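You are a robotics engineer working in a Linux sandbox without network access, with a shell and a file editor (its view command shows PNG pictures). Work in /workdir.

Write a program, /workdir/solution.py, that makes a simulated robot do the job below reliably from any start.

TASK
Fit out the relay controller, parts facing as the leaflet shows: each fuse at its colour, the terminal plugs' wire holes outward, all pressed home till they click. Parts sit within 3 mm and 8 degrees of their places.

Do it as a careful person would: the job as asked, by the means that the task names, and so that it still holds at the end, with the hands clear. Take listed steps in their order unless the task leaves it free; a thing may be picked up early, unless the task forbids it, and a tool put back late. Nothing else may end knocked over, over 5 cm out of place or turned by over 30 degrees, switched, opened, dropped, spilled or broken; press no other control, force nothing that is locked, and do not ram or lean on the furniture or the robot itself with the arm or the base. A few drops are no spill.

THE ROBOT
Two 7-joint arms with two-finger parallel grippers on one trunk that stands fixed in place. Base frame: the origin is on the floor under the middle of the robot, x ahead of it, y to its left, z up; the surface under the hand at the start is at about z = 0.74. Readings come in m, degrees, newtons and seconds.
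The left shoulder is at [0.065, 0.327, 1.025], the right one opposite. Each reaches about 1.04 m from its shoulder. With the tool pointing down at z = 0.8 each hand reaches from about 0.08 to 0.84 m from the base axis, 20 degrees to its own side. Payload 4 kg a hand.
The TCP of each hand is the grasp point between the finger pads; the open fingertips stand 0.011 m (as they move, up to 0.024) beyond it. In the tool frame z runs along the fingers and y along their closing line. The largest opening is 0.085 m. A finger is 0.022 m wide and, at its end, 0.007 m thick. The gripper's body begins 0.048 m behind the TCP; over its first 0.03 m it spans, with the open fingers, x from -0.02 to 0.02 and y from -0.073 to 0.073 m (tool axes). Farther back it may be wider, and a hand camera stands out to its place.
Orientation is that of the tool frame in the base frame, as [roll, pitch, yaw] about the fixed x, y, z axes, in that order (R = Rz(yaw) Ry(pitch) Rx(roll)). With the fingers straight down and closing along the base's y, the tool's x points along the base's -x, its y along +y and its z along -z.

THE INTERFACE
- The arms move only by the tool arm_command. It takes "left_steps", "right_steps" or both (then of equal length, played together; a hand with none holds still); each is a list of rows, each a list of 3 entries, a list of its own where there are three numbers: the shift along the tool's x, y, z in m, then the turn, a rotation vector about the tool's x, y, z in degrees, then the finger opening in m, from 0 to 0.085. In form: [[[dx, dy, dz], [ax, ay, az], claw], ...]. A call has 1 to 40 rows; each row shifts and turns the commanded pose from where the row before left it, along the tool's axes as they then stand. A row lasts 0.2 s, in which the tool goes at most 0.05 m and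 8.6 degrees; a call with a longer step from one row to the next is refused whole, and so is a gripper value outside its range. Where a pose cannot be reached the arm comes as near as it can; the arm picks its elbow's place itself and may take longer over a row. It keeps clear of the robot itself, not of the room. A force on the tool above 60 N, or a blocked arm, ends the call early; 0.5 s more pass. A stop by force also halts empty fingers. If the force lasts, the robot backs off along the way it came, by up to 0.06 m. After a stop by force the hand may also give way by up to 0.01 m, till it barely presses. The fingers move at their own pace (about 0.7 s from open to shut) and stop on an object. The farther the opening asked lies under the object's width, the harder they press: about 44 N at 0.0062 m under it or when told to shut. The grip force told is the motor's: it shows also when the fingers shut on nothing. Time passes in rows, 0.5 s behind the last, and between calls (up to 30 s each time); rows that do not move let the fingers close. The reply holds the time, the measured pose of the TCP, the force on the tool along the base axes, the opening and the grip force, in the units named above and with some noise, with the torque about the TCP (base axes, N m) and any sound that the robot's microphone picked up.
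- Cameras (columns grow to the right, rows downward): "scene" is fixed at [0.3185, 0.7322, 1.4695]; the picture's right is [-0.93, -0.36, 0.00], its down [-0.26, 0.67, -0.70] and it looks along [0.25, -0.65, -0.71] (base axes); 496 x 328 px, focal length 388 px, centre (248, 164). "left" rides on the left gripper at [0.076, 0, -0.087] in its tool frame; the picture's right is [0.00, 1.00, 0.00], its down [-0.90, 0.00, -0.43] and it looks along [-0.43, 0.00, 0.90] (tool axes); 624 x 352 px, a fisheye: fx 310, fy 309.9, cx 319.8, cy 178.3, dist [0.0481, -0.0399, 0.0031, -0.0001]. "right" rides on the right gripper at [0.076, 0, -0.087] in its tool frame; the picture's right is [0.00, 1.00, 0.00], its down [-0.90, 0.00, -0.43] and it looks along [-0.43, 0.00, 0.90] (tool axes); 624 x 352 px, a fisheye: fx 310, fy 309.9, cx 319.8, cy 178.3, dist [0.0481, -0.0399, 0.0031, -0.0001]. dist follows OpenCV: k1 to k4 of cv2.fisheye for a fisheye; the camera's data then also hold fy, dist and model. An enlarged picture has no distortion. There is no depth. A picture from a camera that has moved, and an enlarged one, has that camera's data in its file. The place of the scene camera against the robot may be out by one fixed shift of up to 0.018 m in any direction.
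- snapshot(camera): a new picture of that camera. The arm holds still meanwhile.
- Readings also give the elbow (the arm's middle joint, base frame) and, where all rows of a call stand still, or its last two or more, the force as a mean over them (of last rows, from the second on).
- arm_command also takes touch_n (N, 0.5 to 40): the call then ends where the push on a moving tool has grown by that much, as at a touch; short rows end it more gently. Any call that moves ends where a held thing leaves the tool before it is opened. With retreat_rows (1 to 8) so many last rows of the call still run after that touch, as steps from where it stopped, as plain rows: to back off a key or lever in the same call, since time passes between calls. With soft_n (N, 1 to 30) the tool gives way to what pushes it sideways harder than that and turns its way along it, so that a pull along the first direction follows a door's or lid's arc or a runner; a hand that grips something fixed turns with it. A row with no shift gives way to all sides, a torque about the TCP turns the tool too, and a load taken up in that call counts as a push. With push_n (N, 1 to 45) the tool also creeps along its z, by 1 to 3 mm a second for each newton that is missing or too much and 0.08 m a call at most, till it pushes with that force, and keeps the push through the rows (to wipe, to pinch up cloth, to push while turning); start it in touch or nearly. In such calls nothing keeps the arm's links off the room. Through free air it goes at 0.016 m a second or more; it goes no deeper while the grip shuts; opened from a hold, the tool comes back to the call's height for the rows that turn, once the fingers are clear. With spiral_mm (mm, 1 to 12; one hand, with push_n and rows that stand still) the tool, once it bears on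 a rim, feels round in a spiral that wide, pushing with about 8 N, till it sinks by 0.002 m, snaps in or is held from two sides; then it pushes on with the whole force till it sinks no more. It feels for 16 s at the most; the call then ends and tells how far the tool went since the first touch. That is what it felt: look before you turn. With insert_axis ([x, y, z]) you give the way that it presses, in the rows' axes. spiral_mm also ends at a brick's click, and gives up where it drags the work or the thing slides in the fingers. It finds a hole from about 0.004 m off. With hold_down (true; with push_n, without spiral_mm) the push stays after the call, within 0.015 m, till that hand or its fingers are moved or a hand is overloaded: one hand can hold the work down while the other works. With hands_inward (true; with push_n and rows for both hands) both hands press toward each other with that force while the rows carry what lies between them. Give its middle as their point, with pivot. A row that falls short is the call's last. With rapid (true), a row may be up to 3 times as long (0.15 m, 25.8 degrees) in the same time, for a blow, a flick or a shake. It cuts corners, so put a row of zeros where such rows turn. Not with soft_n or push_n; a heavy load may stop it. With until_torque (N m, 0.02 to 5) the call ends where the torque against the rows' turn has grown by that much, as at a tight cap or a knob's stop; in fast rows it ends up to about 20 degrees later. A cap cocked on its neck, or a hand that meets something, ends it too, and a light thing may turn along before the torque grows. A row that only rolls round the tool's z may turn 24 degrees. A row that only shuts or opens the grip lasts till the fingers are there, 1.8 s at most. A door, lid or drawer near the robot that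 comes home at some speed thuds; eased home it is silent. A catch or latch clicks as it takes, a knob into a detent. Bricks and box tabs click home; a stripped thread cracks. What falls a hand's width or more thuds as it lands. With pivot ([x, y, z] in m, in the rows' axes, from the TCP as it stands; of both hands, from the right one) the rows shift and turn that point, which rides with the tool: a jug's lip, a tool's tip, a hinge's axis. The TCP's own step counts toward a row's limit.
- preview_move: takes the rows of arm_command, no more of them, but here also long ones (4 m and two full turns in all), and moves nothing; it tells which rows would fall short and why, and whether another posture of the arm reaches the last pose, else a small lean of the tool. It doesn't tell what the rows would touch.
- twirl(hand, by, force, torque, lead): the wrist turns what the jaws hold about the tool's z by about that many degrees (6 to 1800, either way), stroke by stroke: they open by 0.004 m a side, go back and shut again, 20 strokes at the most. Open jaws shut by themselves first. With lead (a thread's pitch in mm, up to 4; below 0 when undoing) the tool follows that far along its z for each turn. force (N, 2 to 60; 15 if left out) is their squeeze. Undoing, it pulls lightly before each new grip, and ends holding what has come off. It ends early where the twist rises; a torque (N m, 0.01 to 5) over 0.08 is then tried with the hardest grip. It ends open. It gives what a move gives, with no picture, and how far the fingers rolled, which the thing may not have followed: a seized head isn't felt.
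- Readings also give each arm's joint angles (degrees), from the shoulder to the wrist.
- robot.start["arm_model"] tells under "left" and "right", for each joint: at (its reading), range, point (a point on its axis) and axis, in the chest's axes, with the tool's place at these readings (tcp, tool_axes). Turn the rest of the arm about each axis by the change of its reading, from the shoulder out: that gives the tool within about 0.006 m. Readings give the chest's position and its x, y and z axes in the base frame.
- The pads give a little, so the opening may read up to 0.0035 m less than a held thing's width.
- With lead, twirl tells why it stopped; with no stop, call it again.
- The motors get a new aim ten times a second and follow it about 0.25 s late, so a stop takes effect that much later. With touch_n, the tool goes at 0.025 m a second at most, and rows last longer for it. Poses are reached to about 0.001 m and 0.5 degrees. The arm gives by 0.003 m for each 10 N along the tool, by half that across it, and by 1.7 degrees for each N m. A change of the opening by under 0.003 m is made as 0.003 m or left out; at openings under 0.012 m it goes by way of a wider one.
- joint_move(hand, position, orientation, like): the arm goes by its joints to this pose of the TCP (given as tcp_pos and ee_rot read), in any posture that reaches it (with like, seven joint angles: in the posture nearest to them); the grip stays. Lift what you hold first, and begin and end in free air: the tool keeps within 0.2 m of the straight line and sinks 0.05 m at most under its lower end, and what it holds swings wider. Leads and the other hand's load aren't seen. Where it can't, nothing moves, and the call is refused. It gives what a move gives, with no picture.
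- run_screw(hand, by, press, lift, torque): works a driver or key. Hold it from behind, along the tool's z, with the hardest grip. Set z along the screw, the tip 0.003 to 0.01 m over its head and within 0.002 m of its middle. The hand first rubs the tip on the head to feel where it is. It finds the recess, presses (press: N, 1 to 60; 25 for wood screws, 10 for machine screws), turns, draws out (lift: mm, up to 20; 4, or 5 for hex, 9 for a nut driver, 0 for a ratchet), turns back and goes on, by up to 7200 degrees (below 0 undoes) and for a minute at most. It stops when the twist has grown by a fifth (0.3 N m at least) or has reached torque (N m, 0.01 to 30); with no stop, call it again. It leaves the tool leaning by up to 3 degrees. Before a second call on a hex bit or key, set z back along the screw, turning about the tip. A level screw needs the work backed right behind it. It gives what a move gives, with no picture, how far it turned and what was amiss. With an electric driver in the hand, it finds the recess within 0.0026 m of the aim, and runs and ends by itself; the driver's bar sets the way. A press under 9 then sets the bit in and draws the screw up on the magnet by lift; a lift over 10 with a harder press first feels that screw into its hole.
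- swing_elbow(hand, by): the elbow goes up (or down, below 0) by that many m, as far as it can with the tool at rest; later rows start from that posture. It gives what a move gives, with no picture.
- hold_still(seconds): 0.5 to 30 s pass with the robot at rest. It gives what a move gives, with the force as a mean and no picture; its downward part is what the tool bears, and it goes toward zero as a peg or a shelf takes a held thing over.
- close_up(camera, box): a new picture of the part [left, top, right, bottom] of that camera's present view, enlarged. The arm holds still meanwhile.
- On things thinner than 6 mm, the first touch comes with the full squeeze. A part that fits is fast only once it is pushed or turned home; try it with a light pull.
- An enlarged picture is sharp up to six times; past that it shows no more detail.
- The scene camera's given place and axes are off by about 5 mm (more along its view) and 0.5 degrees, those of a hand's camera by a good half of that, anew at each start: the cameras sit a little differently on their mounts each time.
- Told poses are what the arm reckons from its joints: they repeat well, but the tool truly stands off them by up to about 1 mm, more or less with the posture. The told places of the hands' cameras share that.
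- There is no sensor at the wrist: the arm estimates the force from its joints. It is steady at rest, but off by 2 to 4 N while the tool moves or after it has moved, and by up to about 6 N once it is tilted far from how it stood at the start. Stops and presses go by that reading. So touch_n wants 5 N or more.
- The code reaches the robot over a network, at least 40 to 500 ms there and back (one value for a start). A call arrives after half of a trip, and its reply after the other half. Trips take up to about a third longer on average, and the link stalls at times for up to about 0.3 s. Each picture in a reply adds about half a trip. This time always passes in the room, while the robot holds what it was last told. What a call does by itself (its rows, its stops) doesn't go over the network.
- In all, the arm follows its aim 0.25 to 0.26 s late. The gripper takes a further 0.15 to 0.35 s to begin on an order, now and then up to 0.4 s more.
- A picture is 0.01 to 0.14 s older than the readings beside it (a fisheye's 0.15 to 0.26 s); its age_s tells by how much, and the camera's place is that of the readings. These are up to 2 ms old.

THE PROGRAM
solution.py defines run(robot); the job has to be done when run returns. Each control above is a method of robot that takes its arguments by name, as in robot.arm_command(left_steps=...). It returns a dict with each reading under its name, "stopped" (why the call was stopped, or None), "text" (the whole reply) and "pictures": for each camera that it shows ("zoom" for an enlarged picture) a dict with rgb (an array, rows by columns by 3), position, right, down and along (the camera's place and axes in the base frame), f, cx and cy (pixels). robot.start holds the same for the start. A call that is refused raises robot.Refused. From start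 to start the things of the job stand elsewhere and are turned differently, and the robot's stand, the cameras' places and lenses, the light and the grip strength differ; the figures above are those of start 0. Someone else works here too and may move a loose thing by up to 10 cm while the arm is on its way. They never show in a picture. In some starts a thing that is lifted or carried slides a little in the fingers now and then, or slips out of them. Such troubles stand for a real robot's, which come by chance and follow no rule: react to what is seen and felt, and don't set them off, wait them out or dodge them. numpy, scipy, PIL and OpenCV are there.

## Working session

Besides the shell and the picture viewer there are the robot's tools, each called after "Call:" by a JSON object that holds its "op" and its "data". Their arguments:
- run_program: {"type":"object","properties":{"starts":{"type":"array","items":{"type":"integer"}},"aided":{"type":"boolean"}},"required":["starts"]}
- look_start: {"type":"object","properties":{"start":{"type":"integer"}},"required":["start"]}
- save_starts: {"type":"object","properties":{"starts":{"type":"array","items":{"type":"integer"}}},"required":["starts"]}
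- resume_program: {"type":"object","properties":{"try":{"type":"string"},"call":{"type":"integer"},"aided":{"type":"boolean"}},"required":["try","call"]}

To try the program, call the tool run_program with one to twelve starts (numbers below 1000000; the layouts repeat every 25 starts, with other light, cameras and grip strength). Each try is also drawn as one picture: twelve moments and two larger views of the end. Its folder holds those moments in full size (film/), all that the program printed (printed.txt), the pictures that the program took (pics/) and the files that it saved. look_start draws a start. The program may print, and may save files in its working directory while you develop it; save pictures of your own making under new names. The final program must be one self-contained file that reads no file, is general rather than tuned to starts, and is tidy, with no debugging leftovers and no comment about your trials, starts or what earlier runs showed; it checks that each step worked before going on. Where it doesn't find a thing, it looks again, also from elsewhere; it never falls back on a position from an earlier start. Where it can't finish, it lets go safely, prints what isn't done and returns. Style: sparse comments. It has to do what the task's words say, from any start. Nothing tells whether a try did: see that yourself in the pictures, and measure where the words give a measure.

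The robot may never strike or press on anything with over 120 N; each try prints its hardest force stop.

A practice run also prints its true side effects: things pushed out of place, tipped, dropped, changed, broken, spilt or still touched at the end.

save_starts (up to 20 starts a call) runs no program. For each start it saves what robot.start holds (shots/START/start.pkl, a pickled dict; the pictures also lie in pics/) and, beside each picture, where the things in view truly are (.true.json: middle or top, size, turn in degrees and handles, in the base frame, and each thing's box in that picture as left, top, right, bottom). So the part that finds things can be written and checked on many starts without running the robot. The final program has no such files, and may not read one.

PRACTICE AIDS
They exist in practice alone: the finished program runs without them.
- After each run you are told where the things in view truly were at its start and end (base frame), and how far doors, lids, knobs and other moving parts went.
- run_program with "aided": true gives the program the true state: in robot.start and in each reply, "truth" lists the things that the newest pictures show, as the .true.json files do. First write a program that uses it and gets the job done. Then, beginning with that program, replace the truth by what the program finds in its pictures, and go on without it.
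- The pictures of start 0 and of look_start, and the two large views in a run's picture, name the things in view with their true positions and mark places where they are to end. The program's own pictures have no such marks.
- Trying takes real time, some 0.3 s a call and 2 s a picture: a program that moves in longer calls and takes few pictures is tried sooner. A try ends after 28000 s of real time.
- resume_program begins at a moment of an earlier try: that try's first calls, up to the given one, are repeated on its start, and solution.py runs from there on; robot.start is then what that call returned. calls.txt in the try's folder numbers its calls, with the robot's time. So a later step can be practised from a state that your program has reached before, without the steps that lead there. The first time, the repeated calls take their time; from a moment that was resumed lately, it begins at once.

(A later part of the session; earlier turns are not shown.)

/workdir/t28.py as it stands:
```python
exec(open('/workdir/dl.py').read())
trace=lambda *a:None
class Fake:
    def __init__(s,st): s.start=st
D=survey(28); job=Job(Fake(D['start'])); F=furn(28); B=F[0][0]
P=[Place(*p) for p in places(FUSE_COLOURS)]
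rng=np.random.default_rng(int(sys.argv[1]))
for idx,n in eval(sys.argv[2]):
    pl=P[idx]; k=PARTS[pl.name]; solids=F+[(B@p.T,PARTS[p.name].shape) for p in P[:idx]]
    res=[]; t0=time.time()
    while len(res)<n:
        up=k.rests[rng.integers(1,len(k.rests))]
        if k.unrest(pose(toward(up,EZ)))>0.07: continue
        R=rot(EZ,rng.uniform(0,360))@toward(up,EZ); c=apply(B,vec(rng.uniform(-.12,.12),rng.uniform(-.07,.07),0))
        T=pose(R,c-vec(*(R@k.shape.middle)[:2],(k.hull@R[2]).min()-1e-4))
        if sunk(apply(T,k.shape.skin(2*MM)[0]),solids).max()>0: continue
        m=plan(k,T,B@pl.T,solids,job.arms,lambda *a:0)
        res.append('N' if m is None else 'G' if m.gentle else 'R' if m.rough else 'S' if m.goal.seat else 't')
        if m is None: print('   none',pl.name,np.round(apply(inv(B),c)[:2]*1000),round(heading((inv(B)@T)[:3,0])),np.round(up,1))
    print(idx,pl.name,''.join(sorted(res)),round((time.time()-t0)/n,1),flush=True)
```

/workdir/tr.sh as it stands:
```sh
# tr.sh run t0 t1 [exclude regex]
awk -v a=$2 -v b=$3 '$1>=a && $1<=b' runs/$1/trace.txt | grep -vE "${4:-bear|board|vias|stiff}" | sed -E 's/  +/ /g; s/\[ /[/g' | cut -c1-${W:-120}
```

```bash
cd /workdir && cat src/h_parts.py
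```

```text
# ---------------------------------------------------------------- finding the parts

def near(solids, point, reach):
    def within(T, shape):
        local = apply(inv(T), point)
        return np.linalg.norm(local - np.clip(local, shape.lo, shape.hi)) < reach
    return [solid for solid in solids if within(*solid)]


def screens_of(solids):
    return [(T, shape.cores) for T, shape in solids]


def sunk(points, solids):
    """How deep each point lies in the solids."""
    return np.max([np.full(len(points), -1.0), *(shape.depth(apply(inv(T), points), sole=2 * MM) for T, shape in solids)], 0)


def aligned(T, shape, view):
    """The pose, shifted over the table to where this view shows the shape."""
    def prior(_):
        return lambda P: np.r_[(P[:3, 3] - T[:3, 3]) / (vec(1, 1, 0.05) * MM), rotvec(P[:3, :3] @ T[:3, :3].T) / (1e-4, 1e-4, 2e-3)]
    if view.shows(view.project(apply(T, shape.edges[0]))).sum() < 80:
        return T
    return refine(shape, T, [view], prior, (6, 3.5, 2, 1.2))


class Sight:
    """What a view shows that the known solids do not explain; paper may show any colour."""

    def __init__(self, view, solids):
        self.view, self.solids = view, []
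        self.masks = np.zeros((len(STUFFS) + 1, *(view.size[::-1] // 2 + 1).astype(int)), np.uint8)
        self.masks[STUFFS.index("mat")] = 1
        for T, boxes in view.screens:
            for box in boxes:
                self.paint(T, box, -1)
        self.learn(solids)

    def learn(self, solids):
        for T, shape in solids:
            T = T if shape is LEAFLET else aligned(T, shape, self.view)
            self.solids.append((T, shape))
            for box, stuff in zip(shape.boxes, shape.stuffs):
                self.paint(T, box, stuff)
            if STUFFS[shape.stuffs[0]] == "laminate":
                for covered in ("mat", "grey"):
                    self.paint(T, shape.boxes[0] * (0.96, 0.94, 0), STUFFS.index(covered), 0)
        self.masks[:-1] |= self.masks[STUFFS.index("paper")]
        self.allowed = np.packbits(self.masks, 0).transpose(1, 2, 0).copy()

    def paint(self, T, box, stuff, value=1):
        points = apply(T, corners(box[None] + vec(-1, 1)[:, None] * 1.2 * MM)[0])
        if apply(inv(self.view.T), points)[:, 2].max() > 0.02:
            cv2.fillConvexPoly(self.masks[stuff], cv2.convexHull((self.view.project(points) / 2).round().astype(np.int32)), value)

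    def odds(self, uv):
        """How much likelier each stuff is than the backdrop, from -1 to 1."""
        allowed = np.unpackbits(sample(self.allowed, uv / 2, cv2.INTER_NEAREST), -1)[..., :len(STUFFS) + 1] > 0
        stuffs = self.view.stuffs(uv)
        backdrop = np.where(allowed[..., :-1], stuffs, -9).max(-1, keepdims=True)
        return np.tanh((stuffs - backdrop) / 3) * (self.view.shows(uv, 0) & ~allowed[..., -1])[..., None]

    def seeds(self, names):
        """Spots that have the colours of these parts: strength, name and place."""
        view = self.view
        pitch = 1.5 * MM * view.scale(view.on_level(view.size / 2, TABLE))
        uv = grid(np.arange(0, view.size[0], pitch), np.arange(0, view.size[1], pitch))
        odds, found = np.maximum(self.odds(uv), 0), []
        strange = (ndimage.uniform_filter(odds.max(-1), 3) > 0.35).astype(np.uint8)
        odds[cv2.dilate(cv2.erode(strange, np.ones((37, 37))), np.ones((43, 43))) > 0] = 0
        for name in names:
            kind = PARTS[name]
            layer = ndimage.gaussian_filter(odds[..., kind.telling].max(-1), np.sqrt(kind.area) / (9 * MM))
            at = np.argwhere((layer > 0.15) & (layer == ndimage.maximum_filter(layer, int(kind.shape.reach / MM))))
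            ring = np.array([rot(EZ, a)[:2, 0] for a in range(0, 360, 30)]) * kind.shape.reach / (1.2 * MM)
            around = np.sort(sample(layer, (at[:, None] + ring)[..., ::-1]), 1)[:, -4:].mean(1)
            found += [(s, name, view.on_level(p * pitch, TABLE + 0.01))
                      for s, p in zip(layer[tuple(at.T)] - around, at) if s > 0.15]
        return found

    def guesses(self, kind, point, flat_ones=5, others=2):
        """Poses whose templates fit about that point, best first, each with its score and whether it lies flat."""
        view, (frames, shares) = self.view, kind.templates
        F = toward(EZ, unit(point - view.eye))
        steps = (np.arange(83) - 41) * kind.cell / 2
        fine = self.odds(view.project(point + grid(steps, steps, [0])[:, :, 0] @ F.T))[..., kind.stuffs]
        fine = cv2.GaussianBlur(fine.astype(np.float32), (0, 0), 0.6)
        cells = grid(*[np.arange(-14, 15) * 2.0] * 2, [0])[:, :, 0]
        turns, middles, scores = [], [], []
        for roll in (rot(EZ, a) for a in range(0, 360, 12)):
            patch = sample(fine, (cells @ roll.T)[..., 1::-1] + 41).reshape(29, 29, -1)
            windows = np.lib.stride_tricks.sliding_window_view(patch, (19, 19, len(kind.stuffs)))
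            fits = windows.reshape(121, -1) @ shares.T
            turns.append(F @ roll @ frames.transpose(0, 2, 1))
            middles.append(point + cells[9:20, 9:20].reshape(-1, 3)[fits.argmax(0)] @ (F @ roll).T * kind.cell / 2)
            scores.append(fits.max(0) * kind.cell ** 2 / kind.area)
        turns, middles, scores = (np.concatenate(c) for c in (turns, middles, scores))
        nearness = turns[:, 2] @ kind.rests.T
        guesses = []
        for flat, count in ((True, flat_ones), (False, others)):
            left = np.where((nearness.max(1) > 0.98) == flat, scores, -np.inf)
            for _ in range(count):
                i = left.argmax()
                R = toward(turns[i] @ kind.rests[nearness[i].argmax()], EZ) @ turns[i] if flat else turns[i]
                if left[i] > max(0.6 * scores.max(), 0.1):
                    guesses.append((scores[i], pose(R, middles[i] - R @ kind.shape.middle), flat))
                for S in kind.turns:
                    left[(turns * (turns[i] @ S[:3, :3])).sum((1, 2)) > 2.6] = -np.inf
        return sorted(guesses, key=lambda g: -g[0])

    def colour_fit(self, kind, T, screens):
        """How well the colours bear out the part at that pose and end at its outline, 1 at best."""
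        eye, middle = self.view.eye, apply(T, kind.shape.middle)
        steps = (np.arange(38) - 18.5) * kind.cell * 0.6
        rays = unit(middle - eye + grid(steps, steps, [0]).reshape(-1, 3) @ toward(EZ, middle - eye).T)
        way, stuff = kind.shape.cast(apply(inv(T), eye), rays @ T[:3, :3])
        odds = self.odds(self.view.project(eye + rays))
        seen = np.flatnonzero(stuff >= 0)
        seen = seen[~hidden(eye + rays[seen] * way[seen, None], eye, screens + self.view.screens)]
        off = ndimage.distance_transform_edt((stuff < 0).reshape(38, 38)).ravel()
        around = np.maximum(odds[(off > 1) & (off < 5)], 0)
        spill = np.maximum(around[:, kind.telling].max(1), 0.6 * around[:, kind.stuffs].max(1))
        return (odds[seen, stuff[seen]].sum() - spill.sum()) / (len(seen) + 12)

    def score(self, kind, T, screens):
        return self.colour_fit(kind, T, screens) + Edges(kind.shape, T, self.view, 0.8 * MM, screens).match()


class Relief:
    """How high the solids reach about a point; their sides are drawn in, as their places are not exact."""

    def __init__(self, solids, point, reach):
        solids = [solid for solid in solids if solid[1] is not LEAFLET]
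        steps = np.arange(-reach, reach, MM)
        sky = grid(point[0] + steps, point[1] + steps, [1.0]).reshape(-1, 3)
        drops = [shape.cast(apply(inv(T), sky), np.tile(-T[2, :3], (len(sky), 1)))[0] for T, shape in solids]
        heights = 1 - np.min([np.full(len(sky), 1 - TABLE), *drops], 0).reshape(len(steps), -1)
        self.origin, self.heights = sky[0, :2], ndimage.minimum_filter(heights, 5).astype(np.float32)
        self.pockets = np.array([EZ, *(apply(T, pocket) for T, shape in solids for pocket in shape.pockets)])

    def in_pocket(self, T, shifts=np.zeros((1, 3))):
        return (np.linalg.norm(T[:3, 3] + shifts[:, None] - self.pockets, axis=2).min(1) < 6 * MM) & (T[2, 2] > 0.8)

    def settle(self, kind, T, eye):
        """Slides the pose along the line of sight to its lowest clear place; the tenon may be sunk in a pocket."""
        way, skin = eye - apply(T, kind.shape.middle), kind.shape.skin(4 * MM)[0]
        lifts = np.outer(TABLE - apply(T, kind.hull)[:, 2].min() + np.arange(200) * 0.25 * MM, way / way[2])
        points = apply(T, skin) + lifts[:, None]
        depth = sample(self.heights, (points[..., :2] - self.origin)[..., ::-1] / MM, cv2.INTER_NEAREST) - points[..., 2]
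        depth[np.outer(self.in_pocket(T, lifts), skin[:, 2] < -1e-6)] = 0
        return shifted(T, lifts[(depth.max(1) < 0.15 * MM).argmax()])


def fit_part(kind, guesses, sights, expected=None):
    """The best of the guesses once laid on the pictures' edges: its score, near 2 at best, and its pose."""
    views, eye, middle = [sight.view for sight in sights], sights[0].view.eye, apply(guesses[0][1], kind.shape.middle)
    solids = near(sights[0].solids, middle, kind.shape.reach + 0.025)
    screens, relief = screens_of(solids), Relief(solids, middle, kind.shape.reach + 0.03)

    def tried(T, flat, reaches):
        def resting(now):
            height = apply(relief.settle(kind, now, eye), kind.shape.middle)[2]
            up = kind.rests[(kind.rests @ now[2, :3]).argmax()]
            return lambda P: np.r_[(apply(P, kind.shape.middle)[2] - height) / (0.05 * MM), flat * P[:2, :3] @ up / 0.002]
        T = refine(kind.shape, T, views, resting, reaches, screens)
        leaning = sunk(apply(T, kind.shape.skin(4 * MM)[0]), solids).max() > -2 * MM
        if relief.in_pocket(T)[0]:
            doubt = -0.1 if flat else 0.15
        else:
            doubt = (0.1 if leaning else 0.3) * (not flat) + kind.unrest(T) * (0.5 if leaning and not flat else 1)
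            doubt += 0.3 * (kind.slim and T[2, 2] > 0.75)
        if expected is not None and np.less(kind.apart(T, expected), (6 * MM, 20)).all():
            doubt -= 0.15
        return np.mean([sight.score(kind, T, screens) for sight in sights]) - doubt, T, flat
    tries = sorted((tried(relief.settle(kind, T, eye), flat, (2.5, 1.6, 1)) for _, T, flat in guesses), key=lambda t: -t[0])
    best = tries[:2 + len(tries) // 12]
    tries = [*(tried(T, flat, (1.5, 1, 0.7)) for _, T, flat in best), *(tried(T, False, (2, 1.4, 1, 0.7)) for _, T, _ in best[:-1] or best)]
    return max(tries, key=lambda t: t[0])[:2]


def fit_thoroughly(kind, point, sights):
    """For a part that shows poorly: tries every way that it can lie there."""
    turns = []
    for R in (rot(EZ, yaw) @ toward(up, EZ) for up in kind.rests for yaw in range(0, 360, 24)):
        if not any(((other @ S[:3, :3]) * R).sum() > 2.9 for other in turns for S in kind.turns):
            turns.append(R)
    lying = [(0, pose(R, point - R @ kind.shape.middle), True) for R in turns]
    return fit_part(kind, lying + sights[0].guesses(kind, point, 8, 16), sights)


def fit_held(kind, held, sight):
    """Score and pose in the tool's frame of a part between the pads, where it can only have slid and swung."""
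    tool = sight.view.tool
    T, axis, anchor = tool @ held, held[1, :3], apply(inv(held), fingertip(0.02) * EZ)

    def tried(P, reaches, slide, swing):
        def misfits(Q):
            slid = (apply(Q, anchor) - apply(T, anchor)) @ tool[:3, :3]
            tipped = (Q[:3, :3] @ axis) @ tool[:3, [0, 2]]
            return np.r_[slid / vec(slide, 0.1, slide) / MM, tipped / 0.002, rotvec(Q[:3, :3].T @ T[:3, :3]) / swing]
        P = refine(kind.shape, P, [sight.view], lambda _: misfits, reaches)
        distance, turn = kind.apart(P, T)
        edges = Edges(kind.shape, P, sight.view, 0.8 * MM)
        score = (1.5 * edges.match() + 0.5 * max(sight.colour_fit(kind, P, []), 0)) * min(1, (edges.share + 0.01) / share)
        return score - 16 * distance - 0.008 * turn - 0.16 * (swing > 0.01), P
    share = Edges(kind.shape, T, sight.view, MM).share + 0.01
    best = tried(T, (2, 1.2, 0.8, 0.5), 0.12, 0.001)
    first = best  #DEV
    if best[0] < 1.3 or kind.apart(best[1], T)[0] > MM:
        pivot = pose(tool[:3, :3], apply(T, anchor))
        starts = (pivot @ pose(rot(EY, swing), MM * vec(x, 0, z)) @ inv(pivot) @ T
                  for swing in (-16, 0, 16) for x in (-4, 0, 4) for z in (-3, 0, 3, 6, 10))
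        other = max((tried(P, (2.5, 1.5), 0.5, 1) for P in starts), key=lambda t: t[0])[1]
        straight = pose(T[:3, :3], apply(other, kind.shape.middle) - T[:3, :3] @ kind.shape.middle)
        best = max(best, tried(other, (1.2, 0.8, 0.5), 0.5, 1), tried(straight, (1.5, 1, 0.7, 0.5), 0.5, 0.001),
                   key=lambda t: t[0])
    if best is not first: trace("  (stiff fit", first[0], *kind.apart(first[1], T) * vec(1000, 1), ")")  #DEV
    return best[0], inv(tool) @ best[1]


def plug_facing(T, sights):
    """A plug's pose, turned round if the long side that shows best has holes where it should be blank, or the reverse."""
    x, middle = np.arange(-9.75, 10, 0.5), PARTS["plug"].shape.middle
    for sight in sights:
        squareness = unit(apply(inv(T), sight.view.eye) - middle)[1]
        band = apply(T, grid(x, [6.25 * np.sign(squareness)], [4, 5.5, 7]).reshape(-1, 3) * MM)
        screens = sight.view.screens + screens_of(near(sight.solids, band[0], 0.05))
        if abs(squareness) > 0.25 and hidden(band, sight.view.eye, screens).mean() < 0.3:
            green = sight.view.tone(sight.view.project(band))[:, 1].reshape(-1, 3).mean(1)
            stripes = abs((np.gradient(green)[3:-3] * np.hanning(34) * np.exp(0.4j * np.pi * x[3:-3])).mean())
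            trace("  stripes", stripes * 100, squareness)  #DEV
            return T if (stripes > 0.007) == (squareness < 0) else T @ pose(rot(EZ, 180))
    return T


def overlap(name, T, parts):
    """The share of the part's core that lies within the others, each a name with a pose."""
    shape = PARTS[name].shape
    core = apply(T, shape.skin(4 * MM)[0] * 0.7 + shape.middle * 0.3)
    return (sunk(core, [(P, PARTS[other].shape) for other, P in parts]) > 0).mean()


def candidates(sights, wanted):
    """Score, name and pose of whatever might be one of the wanted parts."""
    spots = []
    for strength, name, point, sight in sorted(((*seed, s) for s in sights for seed in s.seeds(set(wanted))), key=lambda s: -s[0]):
        uv, scale, reach = sight.view.project(point), sight.view.scale(point), PARTS[name].shape.reach
        entry = (strength ** 2 * scale * min(min(*uv, *(sight.view.size - uv)) / scale / reach + 0.01, 1.3), point, sight)
        same = [entries for other, entries in spots if other == name and np.linalg.norm(entries[0][1] - point) < 0.9 * reach]
        same[0].append(entry) if same else spots.append((name, [entry]))
    for name in sorted(set(wanted)):
        kind, sure = PARTS[name], []
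        queue = sorted((sorted(e, key=lambda e: -e[0]) for other, e in spots if other == name), key=lambda e: -e[0][0])
        for entries in queue[:wanted.count(name) + 8]:
            for _, point, sight in entries[:2]:
                guesses = sight.guesses(kind, point)
                if not guesses or overlap(name, guesses[0][1], sure) > 0.3:
                    break
                score, T = fit_part(kind, guesses, [sight])
                yield score, name, T
                if score > 1.35 and overlap(name, T, sure) < 0.1:
                    sure.append((name, T))
                if not 0.6 < score < 1.35:
                    break
            if len(sure) == wanted.count(name):
                break


def find_parts(sights, wanted):
    """Looks for the parts in the list, the large ones first; gives the name and pose of each that is found."""
    wanted, found = list(wanted), []
    for small in (False, True, None):
        names, before = [name for name in wanted if small in (None, PARTS[name].area < 4e-4)], len(found)
        for score, name, T in sorted(candidates(sights, names), key=lambda c: -c[0]) if names else ():
            if score > 0.9 and name in wanted and overlap(name, T, found) < 0.1:
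                found.append((name, T))
                wanted.remove(name)
        for sight in sights if wanted else ():
            sight.learn([(T, PARTS[name].shape) for name, T in found[before:]])
    return found
```

```bash
cd /workdir && grep -n "blue fuse\|shoved\|gripped\|SURVEY\|TROUBLE" runs/045_start124/trace.txt | sed -E 's/  +/ /g' | cut -c1-150 | awk -F'[: ]+' '($2<400 || $2>1300)' | head -50; echo; grep -n "blue fuse\|shoved\|TROUBLE" runs/044_start124/trace.txt | sed -E 's/  +/ /g' | cut -c1-150 | head -24; cat t37.py | cut -c1-200; cat t36.py | cut -c1-200
```

```text
16: 48.5 found blue fuse [0.63 0.26 0.74] err [0.5 0.5 0.6] tilt 87/87 yaw -86/95.0
20: 48.5 SURVEY 6 16 missing []
24: 87.5 gripped 5.6 of 5.8 [ 0.28 -0.62 -0.66] [ 0.7 -0.9 -0.7] 40.6
41: 125.7 blue fuse -> shove left [-12. -0. 0.] -0.73
44: 159.0 shoved [-11.64 3.3 0.08] [-11.59 3.11 0. ] [-1.2 0.1 -2.1]
46: 165.2 blue fuse -> table 87 left [0.62 0.26 0.74] tilt 88 lean 2>3 w 25 cost 23.0 shallow rough
50: 199.3 gripped 0.0 of 25.31 [1.77 0.11 3.66] [-1.2 0.8 7.4] 33.1
51: 201.5 TROUBLE Trouble the fingers did not close on the blue fuse
53: 212.8 blue fuse -> table 87 left [0.62 0.26 0.74] tilt 87 lean 3>3 w 25 cost 22.5 shallow rough
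56: 232.2 blue fuse -> table 88 left [0.62 0.26 0.75] tilt 87 lean 70>20 w 19 cost 17.3 rough
61: 275.6 blue fuse -> shove left [-11.59 -3.11 0. ] -3.33
65: 327.1 shoved [-11.69 -3.15 0.18] [-11.59 -3.11 0. ] [-0.7 0.4 0.6]
68: 394.9 SURVEY 6 15 missing []
341:1300.8 gripped 27.4 of 27.0 [-0.37 0.43 0.19] [ 1.4 0.9 -0.6] 42.9
348:1345.3 gripped 26.6 of 27.0 [-0.3 0.17 -0.75] [-0.8 3.3 -1.6] 42.7
368:1428.0 gripped 40.0 of 40.0 [-0.43 0.7 -0.12] [ 0.2 2.6 -0.3] 41.8
375:1486.3 gripped 26.6 of 27.0 [ 0.23 -0.35 -0.06] [-0.4 -0.4 2. ] 42.4
395:1550.2 gripped 26.6 of 27.0 [-0.35 -0.36 -0.08] [-0.1 1.2 -1.5] 42.7
417:1614.1 gripped 44.8 of 45.05 [ 0.46 -0.2 0.4 ] [-0.5 3.1 -2.5] 42.8
424:1679.4 gripped 26.6 of 27.0 [0.42 0.1 0.15] [-0.2 0. 1.8] 42.7
444:1788.1 found blue fuse [0.61 0.25 0.74] err [ 0.7 -0.2 0.6] tilt 87/87 yaw 107/107.0
445:1788.1 SURVEY 6 1 missing []
446:1811.2 blue fuse -> table 87 left [0.61 0.25 0.74] tilt 87 lean 3>3 w 19 cost 13.2 shallow 
449:1844.2 gripped 18.5 of 19.1 [ 0.46 -0.01 -0.19] [ 0.2 0.5 -1.7] 42.8
452:1861.5 blue fuse -> seat left [0.42 0.1 0.74] tilt 87 lean 67>20 w 19 cost 6.1 
456:1889.2 gripped 18.9 of 19.1 [-0.25 -0.68 0.58] [ 2. 2.1 -0.5] 42.6
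475:1917.9 HOME blue fuse

16: 49.1 found blue fuse [0.63 0.26 0.74] err [0.4 0.3 0.6] tilt 88/87 yaw -86/95.0
41: 117.7 blue fuse -> shove left [ 6. -10.39 0. ] 2.91
44: 143.6 shoved [ 6.83 -9.82 1.83] [ 6. -10.39 0. ] [-0.5 1.7 2.7]
46: 149.8 blue fuse -> table 87 left [0.64 0.26 0.75] tilt 82 lean 8>3 w 19 cost 10.5 shallow 
52: 187.5 TROUBLE Trouble the fingers did not close on the blue fuse
56: 193.1 blue fuse -> table 87 left [0.63 0.25 0.75] tilt 88 lean 32>33 w 19 cost 13.2 
61: 229.8 TROUBLE Trouble the fingers did not close on the blue fuse
63: 247.0 blue fuse -> table 87 left [0.63 0.26 0.75] tilt 87 lean 33>33 w 19 cost 13.2 
68: 275.0 TROUBLE Trouble the fingers did not close on the blue fuse
69: 283.2 gone blue fuse [0.62 0.26 0.76] -0.72629607
70: 283.2 found blue fuse [0.63 0.26 0.75] err [-2.2 0.8 12.1] tilt 87/87 yaw 94/94.0
72: 283.2 blue fuse -> table 87 left [0.63 0.26 0.75] tilt 87 lean 3>3 w 19 cost 13.4 shallow 
78: 320.9 TROUBLE Trouble the fingers did not close on the blue fuse
79: 334.4 gone blue fuse [0.64 0.26 0.76] -0.24301146
80: 334.4 found blue fuse [0.63 0.26 0.75] err [-1.7 0.7 12.1] tilt 87/87 yaw -86/94.0
82: 334.4 blue fuse -> table 87 left [0.63 0.26 0.75] tilt 87 lean 3>3 w 19 cost 13.4 shallow 
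88: 361.7 TROUBLE Trouble the fingers did not close on the blue fuse
90: 374.1 blue fuse -> table 87 right [0.63 0.26 0.76] tilt 101 lean 40>53 w 19 cost 13.4 
94: 384.0 blue fuse -> table 87 right [0.63 0.26 0.75] tilt 81 lean 22>13 w 19 cost 14.9 shallow 
98: 423.3 blue fuse -> shove left [ 8.49 -8.49 0. ] -3.09
101: 436.3 blue fuse -> shove left [-8.49 8.49 0. ] -3.34
106: 461.1 blue fuse -> shove left [21.21 21.21 0. ] 2.05
109: 470.5 blue fuse -> shove left [-8.49 8.49 0. ] -3.34
113: 503.6 shoved [-8.76 8.94 -0.03] [-8.49 8.49 0. ] [ 0.2 0.1 -2.3]
exec(open('/workdir/t28.py').read().split('rng=')[0])
for a in sys.argv[1:]:
    run,*ts=a.split(':'); FF=[f for f in fits(run) if f['what']=='locate']
    for t in ts:
        f=min(FF,key=lambda f:abs(f['t']-float(t))); k=PARTS[f['name']]; t0=time.time()
        m=best_shove(k,f['new'],solids_of(f['things']),job.arms,lambda *a:0)
        tool=f['new']@m.grip
        print(run,t,f"{time.time()-t0:.1f}s cost {m.cost:.1f} finger yaw {heading(tool[:3,0])%180:.0f} shift",m.shift[:2]/MM,'yaw %.0f > %.0f'%(heading(f['new'][:3,0])%180,heading(m.end[:3,0])%180))
from dl import *
run=sys.argv[1]; F=[f for f in fits(run) if f['what']=='locate']; L=readlog('runs/'+run,False)
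last=None; sh=[]
for name,kw,o in L:
    if name=='arm_command' and kw.get('touch_n')==9:
        h='left' if 'left_steps' in kw else 'right'; sh.append((last['time'],tcp(last,h),tcp(o,h)))
    if isinstance(o,dict) and 'left_tcp_pos' in o: last=o
for t,A,B in sh:
    f0=[f for f in F if f['t']<t][-1]; f1=[f for f in F if f['t']>t][0]; k=PARTS[f0['name']]
    d=(B-A)[:3,3]*(1,1,0); solids=solids_of(f0['things']); T=f0['new']
    for shift,end,jam in stroke(k,T,A[:3,:3],apply(A,fingertip(0)*EZ),unit(d),solids,np.zeros((0,3))):
        if np.linalg.norm(shift)>np.linalg.norm(d)-3*MM: break
    print(f"{t:.0f} finger yaw {heading(A[:3,0])%180:.0f} shift",d[:2]/MM,'part yaw %.0f pred %.0f got %.0f'%tuple(heading(X[:3,0])%180 for X in(T,end,f1['new'])),'moved pred',(apply(end,k.shape.middl
ims=[]
for t,A,B in sh:
    f0=[f for f in F if f['t']<t][-1]; f1=[f for f in F if f['t']>t][0]; k=PARTS[f0['name']]; T=f0['new']; c=apply(T,k.shape.middle)
    im=np.full((300,300,3),255,np.uint8); px=lambda P:(150+5000*(np.asarray(P)-c)[...,[1,0]]*(-1,-1)).astype(np.int32)
    for S,sp in near(solids_of(f0['things']),c,0.04):
        for p in px(apply(S,sp.skin(MM)[0])): cv2.circle(im,tuple(p),0,(180,180,180))
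    for X,col in((T,(255,0,0)),(f1['new'],(0,160,0))):
        for p in px(apply(X,k.shape.skin(MM)[0])): cv2.circle(im,tuple(p),0,col)
    for X in (A,B): cv2.polylines(im,[px(apply(X,np.array([(-11,-7,0),(11,-7,0),(11,7,0),(-11,7,0)])*MM))],True,(0,0,255))
    ims.append(label(im,f"{t:.0f} tip z {(apply(A,fingertip(0)*EZ)[2]-TABLE)/MM:.1f}",col=(0,0,0)))
sheet(ims,'v/a.png',3)
```

```bash
cd /workdir && python3 t36.py 045_start124 | cut -c1-200; ls runs/045_start124/pics | wc -l; W=130 bash tr.sh 045_start124 100 400 'bear|board|vias|found' | head -40
```

```text
158 finger yaw 75 shift [-11.5   3.7] part yaw 95 pred 92 got 85 moved pred [-8.32  3.18] got [-7.61  1.18]
326 finger yaw 105 shift [-11.7  -2.5] part yaw 121 pred 115 got 105 moved pred [-10.03  -1.08] got [-7.61 -0.36]
370
 103.9 peck 12 [-0.38 -0.38 -1.28] 1.2
 105.1 peck 16 [-0.38 -0.38 -2.68] 2.6
 106.2 heard snap
 106.2 peck 20 [-0.38 -0.48 -6.18] 6.1
 107.2 PUSHED 1 6.0
 111.3 shown 0.78112227 0.78 0.96 err [-0. -0.5 -0. ] tilt 0/0 yaw -90/-90.0
 111.3 HOME red fuse
 125.7 blue fuse -> shove left [-12. -0. 0.] -0.73
 139.9 locate 1.56 0.41 1.2 err [0.1 0.6 0.6] tilt 88/87 yaw -85/95.0
 147.3 locate 1.57 0.07 0.52 err [0.1 0.6 0.6] tilt 88/87 yaw 95/95.0
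 159.0 shoved [-11.64 3.3 0.08] [-11.59 3.11 0. ] [-1.2 0.1 -2.1]
 163.6 locate 1.51 1.89 7.36 err [-0.5 -0.3 0.6] tilt 88/87 yaw -95/85.0
 165.2 blue fuse -> table 87 left [0.62 0.26 0.74] tilt 88 lean 2>3 w 25 cost 23.0 shallow rough
 177.8 locate 1.62 0.67 0.86 err [-0.7 0.4 0.6] tilt 87/87 yaw 85/85.0
 185.6 locate 1.55 0.4 0.23 err [-0.4 0.2 0.5] tilt 87/87 yaw -95/85.0
 199.3 gripped 0.0 of 25.31 [1.77 0.11 3.66] [-1.2 0.8 7.4] 33.1
 201.5 TROUBLE Trouble the fingers did not close on the blue fuse
 212.8 search []
 212.8 blue fuse -> table 87 left [0.62 0.26 0.74] tilt 87 lean 3>3 w 25 cost 22.5 shallow rough
 232.2 locate 1.41 9.15 34.97 err [-0.4 2.5 5.6] tilt 87/87 yaw -60/121.0
 232.2 other plan (0.010609673694822365, 171.4344978957456)
 232.2 blue fuse -> table 88 left [0.62 0.26 0.75] tilt 87 lean 70>20 w 19 cost 17.3 rough
 258.8 locate 1.49 3.92 5.03 err [-0.3 1.9 1.7] tilt 91/87 yaw 119/121.0
 269.8 locate 1.55 1.39 5.12 err [-0.3 1.1 0.6] tilt 88/87 yaw 121/121.0
 269.8 other plan (0.015802233399992937, 79.91800322342387)
 275.6 blue fuse -> shove left [-11.59 -3.11 0. ] -3.33
 299.1 locate 1.52 0.43 0.35 err [-0.1 0.7 0.6] tilt 88/87 yaw -60/121.0
 310.8 locate 1.58 0.14 0.27 err [-0.2 0.7 0.6] tilt 88/87 yaw -59/121.0
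 327.1 shoved [-11.69 -3.15 0.18] [-11.59 -3.11 0. ] [-0.7 0.4 0.6]
 331.5 locate 1.49 2.87 11.83 err [0.2 0.4 1.8] tilt 93/87 yaw 105/106.0
 394.9 SURVEY 6 15 missing []
```

View /workdir/v/a.png

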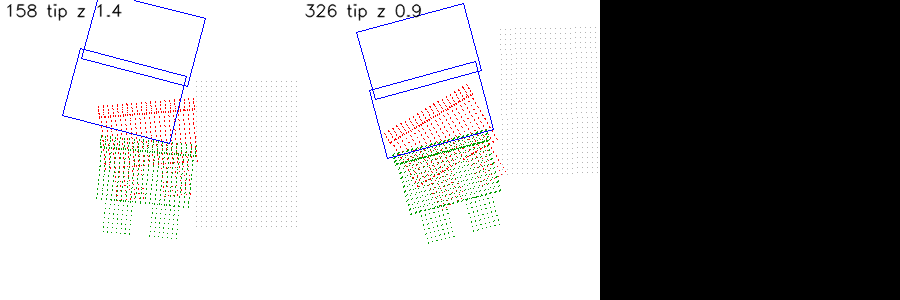

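```bash
cd /workdir && grep -H "shoved" runs/04[0-5]*/trace.txt runs/039*/trace.txt| sed -E 's/  +/ /g; s/runs.//; s/.trace.txt//' | cut -c1-110; cat t28.py | head -20 | cut -c1-200; cat dl.py | cut -c1-160 | head -40
```

```text
040_start4: 596.5 shoved [ -0.95 -48.57 0.09] [ 0. -48. 0.] [ 0.4 -0.6 -1. ]
040_start4: 624.4 shoved [ 2.95 -11.81 0.46] [ 3.11 -11.59 0. ] [-0.7 -0.3 -0.3]
040_start4: 657.0 shoved [ 5.97 -5.04 0.26] [ 4.66 -17.39 0. ] [0.4 2.8 1. ]
040_start4: 743.8 shoved [ 5.25 -17.37 0.16] [ 4.66 -17.39 0. ] [ 0. -1.1 0.2]
040_start4: 841.3 shoved [ 0.14 -89.78 0.36] [ 0. -90. 0.] [-0.1 -0.2 -0.3]
040_start4: 930.9 shoved [ 0.29 -41.48 0.88] [ 0. -42. 0.] [-0.2 -0.3 -1. ]
040_start4:1041.6 shoved [ 0.91 -47.78 2.58] [ 0. -108. 0.] [ 1.5 1. -0.1]
040_start4:1087.3 shoved [-14.72 9.23 3.25] [-15.59 9. 0. ] [ 3.3 -1.6 4.3]
040_start4:1130.4 shoved [-11.37 -2.93 0.4 ] [-11.59 -3.11 0. ] [ 1.7 -2.2 -0.2]
040_start4:1209.8 shoved [ 3.94 -10.66 1.92] [ 6.21 -23.18 0. ] [1.2 1.5 1.3]
040_start4:1263.9 shoved [ 3.53 -5.81 1.5 ] [ 6.21 -23.18 0. ] [2.3 1.2 0.8]
040_start4:1297.0 shoved [-10.21 -9.59 2.91] [-15.59 -9. 0. ] [ 8.8 -0.4 1.6]
040_start4:1501.5 shoved [ -0.28 -60.12 -0.37] [ 0. -120. 0.] [-1.3 1.9 0.7]
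040_start4:1538.8 shoved [ 0.1 -5.76 0.19] [ -0. -42. 0.] [-1. 2.2 1. ]
041_start0: 119.1 shoved [ 0.5 -12.22 0.69] [ 0. -12. 0.] [ 0. 0. -0.9]
041_start0: 157.7 shoved [ 0.11 -35.75 0.57] [ 0. -36. 0.] [ 0.4 2.2 -2.5]
041_start1: 273.9 shoved [-0.68 36.08 0.44] [-0. 36. 0.] [-0.2 -0.5 -1.9]
041_start1: 315.0 shoved [ 3.28 11.59 0.19] [ 3.11 11.59 0. ] [ 0. -0.3 -1.6]
041_start1: 876.6 shoved [ 3.04 -11.26 0.04] [ 3.11 -11.59 0. ] [ 1.5 -1.5 0.3]
041_start1: 906.2 shoved [-1.000e-02 -1.204e+01 3.700e-01] [ -0. -12. 0.] [ 0.1 -1. -1.1]
041_start3: 305.4 shoved [ -3.18 -11.36 0.37] [ -3.11 -11.59 0. ] [0.4 0.3 0.4]
041_start3: 333.9 shoved [ -0.03 -12.4 0.22] [ 0. -12. 0.] [-0.4 1.5 0.5]
041_start6: 148.6 shoved [ 7.81 -8.53 0.51] [ 8.49 -8.49 0. ] [ 0.3 -0.3 0. ]
041_start6: 176.7 shoved [ -6.46 -10.4 -0.12] [ -6. -10.39 0. ] [ 0.3 -1.1 -0.2]
042_start13: 202.7 shoved [-8.65 -8.42 0.27] [-8.49 -8.49 0. ] [0.1 0.3 0.6]
042_start9: 111.1 shoved [ -0.43 -12.03 -0.16] [ 0. -12. 0.] [-0.4 0. 0.6]
042_start9: 137.6 shoved [ -3.28 -11.04 0.07] [ -3.11 -11.59 0. ] [ 1.1 -0.8 0.2]
042_start9: 170.0 shoved [-1.000e-02 -1.252e+01 6.800e-01] [ 0. -12. 0.] [0.2 0. 0.6]
042_start9: 207.9 shoved [10.35 -5.59 -0.21] [10.39 -6. 0. ] [-1.1 -0.7 -1.5]
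042_start9: 242.6 shoved [ -2.88 -12. -0.07] [ -3.11 -11.59 0. ] [-0.2 0.2 1. ]
042_start9: 289.2 shoved [ 3.4 -11.22 0.07] [ 3.11 -11.59 0. ] [ 0.4 -1. -1.3]
042_start9: 336.1 shoved [ -3.23 -11.44 -0.21] [ -3.11 -11.59 0. ] [ 0.4 -0.4 0.9]
042_start9: 370.8 shoved [ -3.32 -11.7 -0.04] [ -3.11 -11.59 0. ] [-1. 1. -1.4]
042_start9: 414.1 shoved [ 0.19 -30.18 0.09] [ 0. -30. 0.] [0.6 0.5 0.1]
043_start21: 124.3 shoved [-9.35 35.51 0.67] [-9.32 34.77 0. ] [-0.5 0. -0.9]
044_start123: 379.2 shoved [ 1.35 108.95 0.58] [ 0. 108. 0.] [ 0. -0.5 0.9]
044_start123:1190.7 shoved [ -5.22 -10.75 0.17] [ -6. -10.39 0. ] [0.3 1.3 1.2]
044_start124: 143.6 shoved [ 6.83 -9.82 1.83] [ 6. -10.39 0. ] [-0.5 1.7 2.7]
044_start124: 503.6 shoved [-8.76 8.94 -0.03] [-8.49 8.49 0. ] [ 0.2 0.1 -2.3]
045_start119:4389.9 shoved [ 6.14 -10.59 -0.03] [ 6. -10.39 0. ] [-0.2 -1.4 0.8]
045_start119:5013.9 shoved [28.39 -7.17 0.23] [28.98 -7.76 0. ] [-1.4 0.5 0.6]
045_start124: 159.0 shoved [-11.64 3.3 0.08] [-11.59 3.11 0. ] [-1.2 0.1 -2.1]
045_start124: 327.1 shoved [-11.69 -3.15 0.18] [-11.59 -3.11 0. ] [-0.7 0.4 0.6]
045_start134: 145.8 shoved [ 3.1 -11.47 -0.32] [ 3.11 -11.59 0. ] [-0.8 -0.1 1.6]
045_start134: 228.9 shoved [-5.200e-01 -5.365e+01 -1.000e-02] [ 0. -54. 0.] [-0.5 -1.4 1.2]
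039_start4: 511.5 shoved [ -0.17 -11.56 0.28] [ 0. -12. 0.] [ 0.3 -0.8 0.1]
039_start4: 568.9 shoved [ 0.33 -4.63 4.22] [ 0. -114. 0.] [1.6 0.7 0.1]
039_start4: 627.5 shoved [ 3.1 -4.8 -0.02] [ 0. -114. 0.] [1.3 2. 0.3]
039_start4: 691.1 shoved [ -0.13 -113.79 -0.37] [ 0. -114. 0.] [ 1.1 1.4 -0.5]
039_start4: 780.1 shoved [ -0.04 -18. -0.04] [ 0. -18. 0.] [ 1.4 0.5 -0.7]
039_start4: 910.0 shoved [ 0.63 25.97 2.98] [ 0. 84. 0.] [0.9 0.9 1.7]
039_start4: 983.4 shoved [ 0.19 25.18 2.76] [ 0. 72. 0.] [-0.2 1. 3.8]
039_start4:1053.0 shoved [ 0.7 26.24 2.44] [ 0. 60. 0.] [ 0.4 -0.1 4. ]
039_start4:1116.5 shoved [ 0.13 22.44 2.53] [ 0. 54. 0.] [ 1.8 -1.2 3.1]
039_start4:1196.6 shoved [ 0.68 47.46 3.12] [ 0. 48. 0.] [ 1.9 -1.1 5.1]
039_start4:1262.4 shoved [ 0.8 18.39 1.8 ] [ 0. 18. 0.] [ 1.3 -2.6 2. ]
039_start4:1297.8 shoved [ 8.58 -8.74 0.11] [ 8.49 -8.49 0. ] [ 0.2 -1.2 0.8]
039_start4:1348.5 shoved [-3.36 11.84 0.71] [-3.11 11.59 0. ] [0.1 0.9 0.3]
039_start4:1400.2 shoved [ 5.63 -10.34 -0.07] [ 6. -10.39 0. ] [-0.5 0.5 -1.5]
039_start4:1444.1 shoved [ 0.16 17.7 2.33] [ 0. 18. 0.] [ 0.8 -0.3 1.2]
039_start4:1480.8 shoved [10.03 -6.02 0.22] [10.39 -6. 0. ] [0.4 0.8 0.3]
039_start4:1517.4 shoved [ 8.5 -8.44 0.72] [ 8.49 -8.49 0. ] [-0.2 1.1 -0.2]
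039_start4:1561.7 shoved [ 0.87 18.38 2.06] [ 0. 18. 0.] [ 1.1 -2.9 2.7]
039_start4:1591.4 shoved [-2.59 10.32 0.22] [-3.11 11.59 0. ] [ 0.8 -1.8 0.4]
039_start4:1621.6 shoved [ 3.29 11.97 0.13] [ 3.11 11.59 0. ] [ 1.1 -2.4 0.8]
exec(open('/workdir/dl.py').read())
trace=lambda *a:None
class Fake:
    def __init__(s,st): s.start=st
D=survey(28); job=Job(Fake(D['start'])); F=furn(28); B=F[0][0]
P=[Place(*p) for p in places(FUSE_COLOURS)]
rng=np.random.default_rng(int(sys.argv[1]))
for idx,n in eval(sys.argv[2]):
    pl=P[idx]; k=PARTS[pl.name]; solids=F+[(B@p.T,PARTS[p.name].shape) for p in P[:idx]]
    res=[]; t0=time.time()
    while len(res)<n:
        up=k.rests[rng.integers(1,len(k.rests))]
        if k.unrest(pose(toward(up,EZ)))>0.07: continue
        R=rot(EZ,rng.uniform(0,360))@toward(up,EZ); c=apply(B,vec(rng.uniform(-.12,.12),rng.uniform(-.07,.07),0))
        T=pose(R,c-vec(*(R@k.shape.middle)[:2],(k.hull@R[2]).min()-1e-4))
        if sunk(apply(T,k.shape.skin(2*MM)[0]),solids).max()>0: continue
        m=plan(k,T,B@pl.T,solids,job.arms,lambda *a:0)
        res.append('N' if m is None else 'G' if m.gentle else 'R' if m.rough else 'S' if m.goal.seat else 't')
        if m is None: print('   none',pl.name,np.round(apply(inv(B),c)[:2]*1000),round(heading((inv(B)@T)[:3,0])),np.round(up,1))
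    print(idx,pl.name,''.join(sorted(res)),round((time.time()-t0)/n,1),flush=True)
import glob,pickle,sys,json,time,os
def source(*names):
    for f in names: exec(compile(open(f'/workdir/src/{f}.py').read(),f,'exec'),globals())
source(*sorted(os.path.basename(f)[:-3] for f in glob.glob('/workdir/src/*.py')))
np.set_printoptions(precision=2,suppress=True,linewidth=170)
def readlog(d,rgb=True):
    f=open(d+'/log.pkl','rb'); L=[]
    while True:
        try: L.append(pickle.load(f))
        except EOFError: break
    files=[x for x in sorted(glob.glob(d+'/pics/*.png'),key=lambda x:int(os.path.basename(x).split('_')[0])) if not os.path.basename(x).startswith('000')]
    k=0
    for i,(name,kw,o) in enumerate(L):
        if not isinstance(o,dict): continue
        for c,p in o['pictures'].items():
            if i==0: p['file']=f'{d}/pics/000_{c}.png'
            else: p['file']=files[k] if k<len(files) else None; k+=1
            if rgb and p['file'] and os.path.exists(p['file']): p['rgb']=cv2.imread(p['file'])[:,:,::-1].copy()
    return L
def tcp(o,h): return pose(Rotation.from_euler('xyz',o[h+'_ee_rot'],degrees=True).as_matrix(),o[h+'_tcp_pos'])
def survey(s):
    L=readlog(glob.glob(f'/workdir/runs/01[12]_start{s}')[0]); own={'left':[],'right':[]}; tiles=[]; snaps=[]; last=None
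    for name,kw,o in L:
        if not isinstance(o,dict): print('refused',s,name,o); continue
        if 'left_tcp_pos' in o: last=o
        if name in('close_up','snapshot'):
            p=list(o['pictures'].values())[0]; h=kw['camera']; p.update(hand=h,tool=tcp(last,h),w=last[h+'_gripper_width'])
            (snaps if name=='snapshot' else own[h] if kw['box'][1]==130 else tiles).append(p)
    truth=json.load(open(f'/workdir/shots/{s%25}/pics/000_scene.true.json'))['things']
    return dict(own=own,tiles=tiles,snaps=snaps,truth=truth,start=L[0][2])
def sheet(ims,out,cols=3,s=1.0):
    ims=[cv2.resize(i,None,fx=s,fy=s,interpolation=cv2.INTER_AREA) for i in ims]
    h=max(i.shape[0] for i in ims); w=max(i.shape[1] for i in ims)
    M=np.zeros((h*-(-len(ims)//cols),w*cols,3),np.uint8)
    for k,i in enumerate(ims): M[k//cols*h:k//cols*h+i.shape[0],k%cols*w:k%cols*w+i.shape[1]]=i if i.ndim==3 else i[...,None]
    cv2.imwrite(out,M[:,:,::-1])
def label(im,t,at=(4,16),col=(255,255,0),s=0.55):
    im=np.ascontiguousarray(im); cv2.putText(im,str(t),(int(at[0]),int(at[1])),0,s,col,1,cv2.LINE_AA); return im
def views(s,D=None):
    D=D or survey(s); C=pickle.load(open('/workdir/calib.pkl','rb')); V=[]
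```

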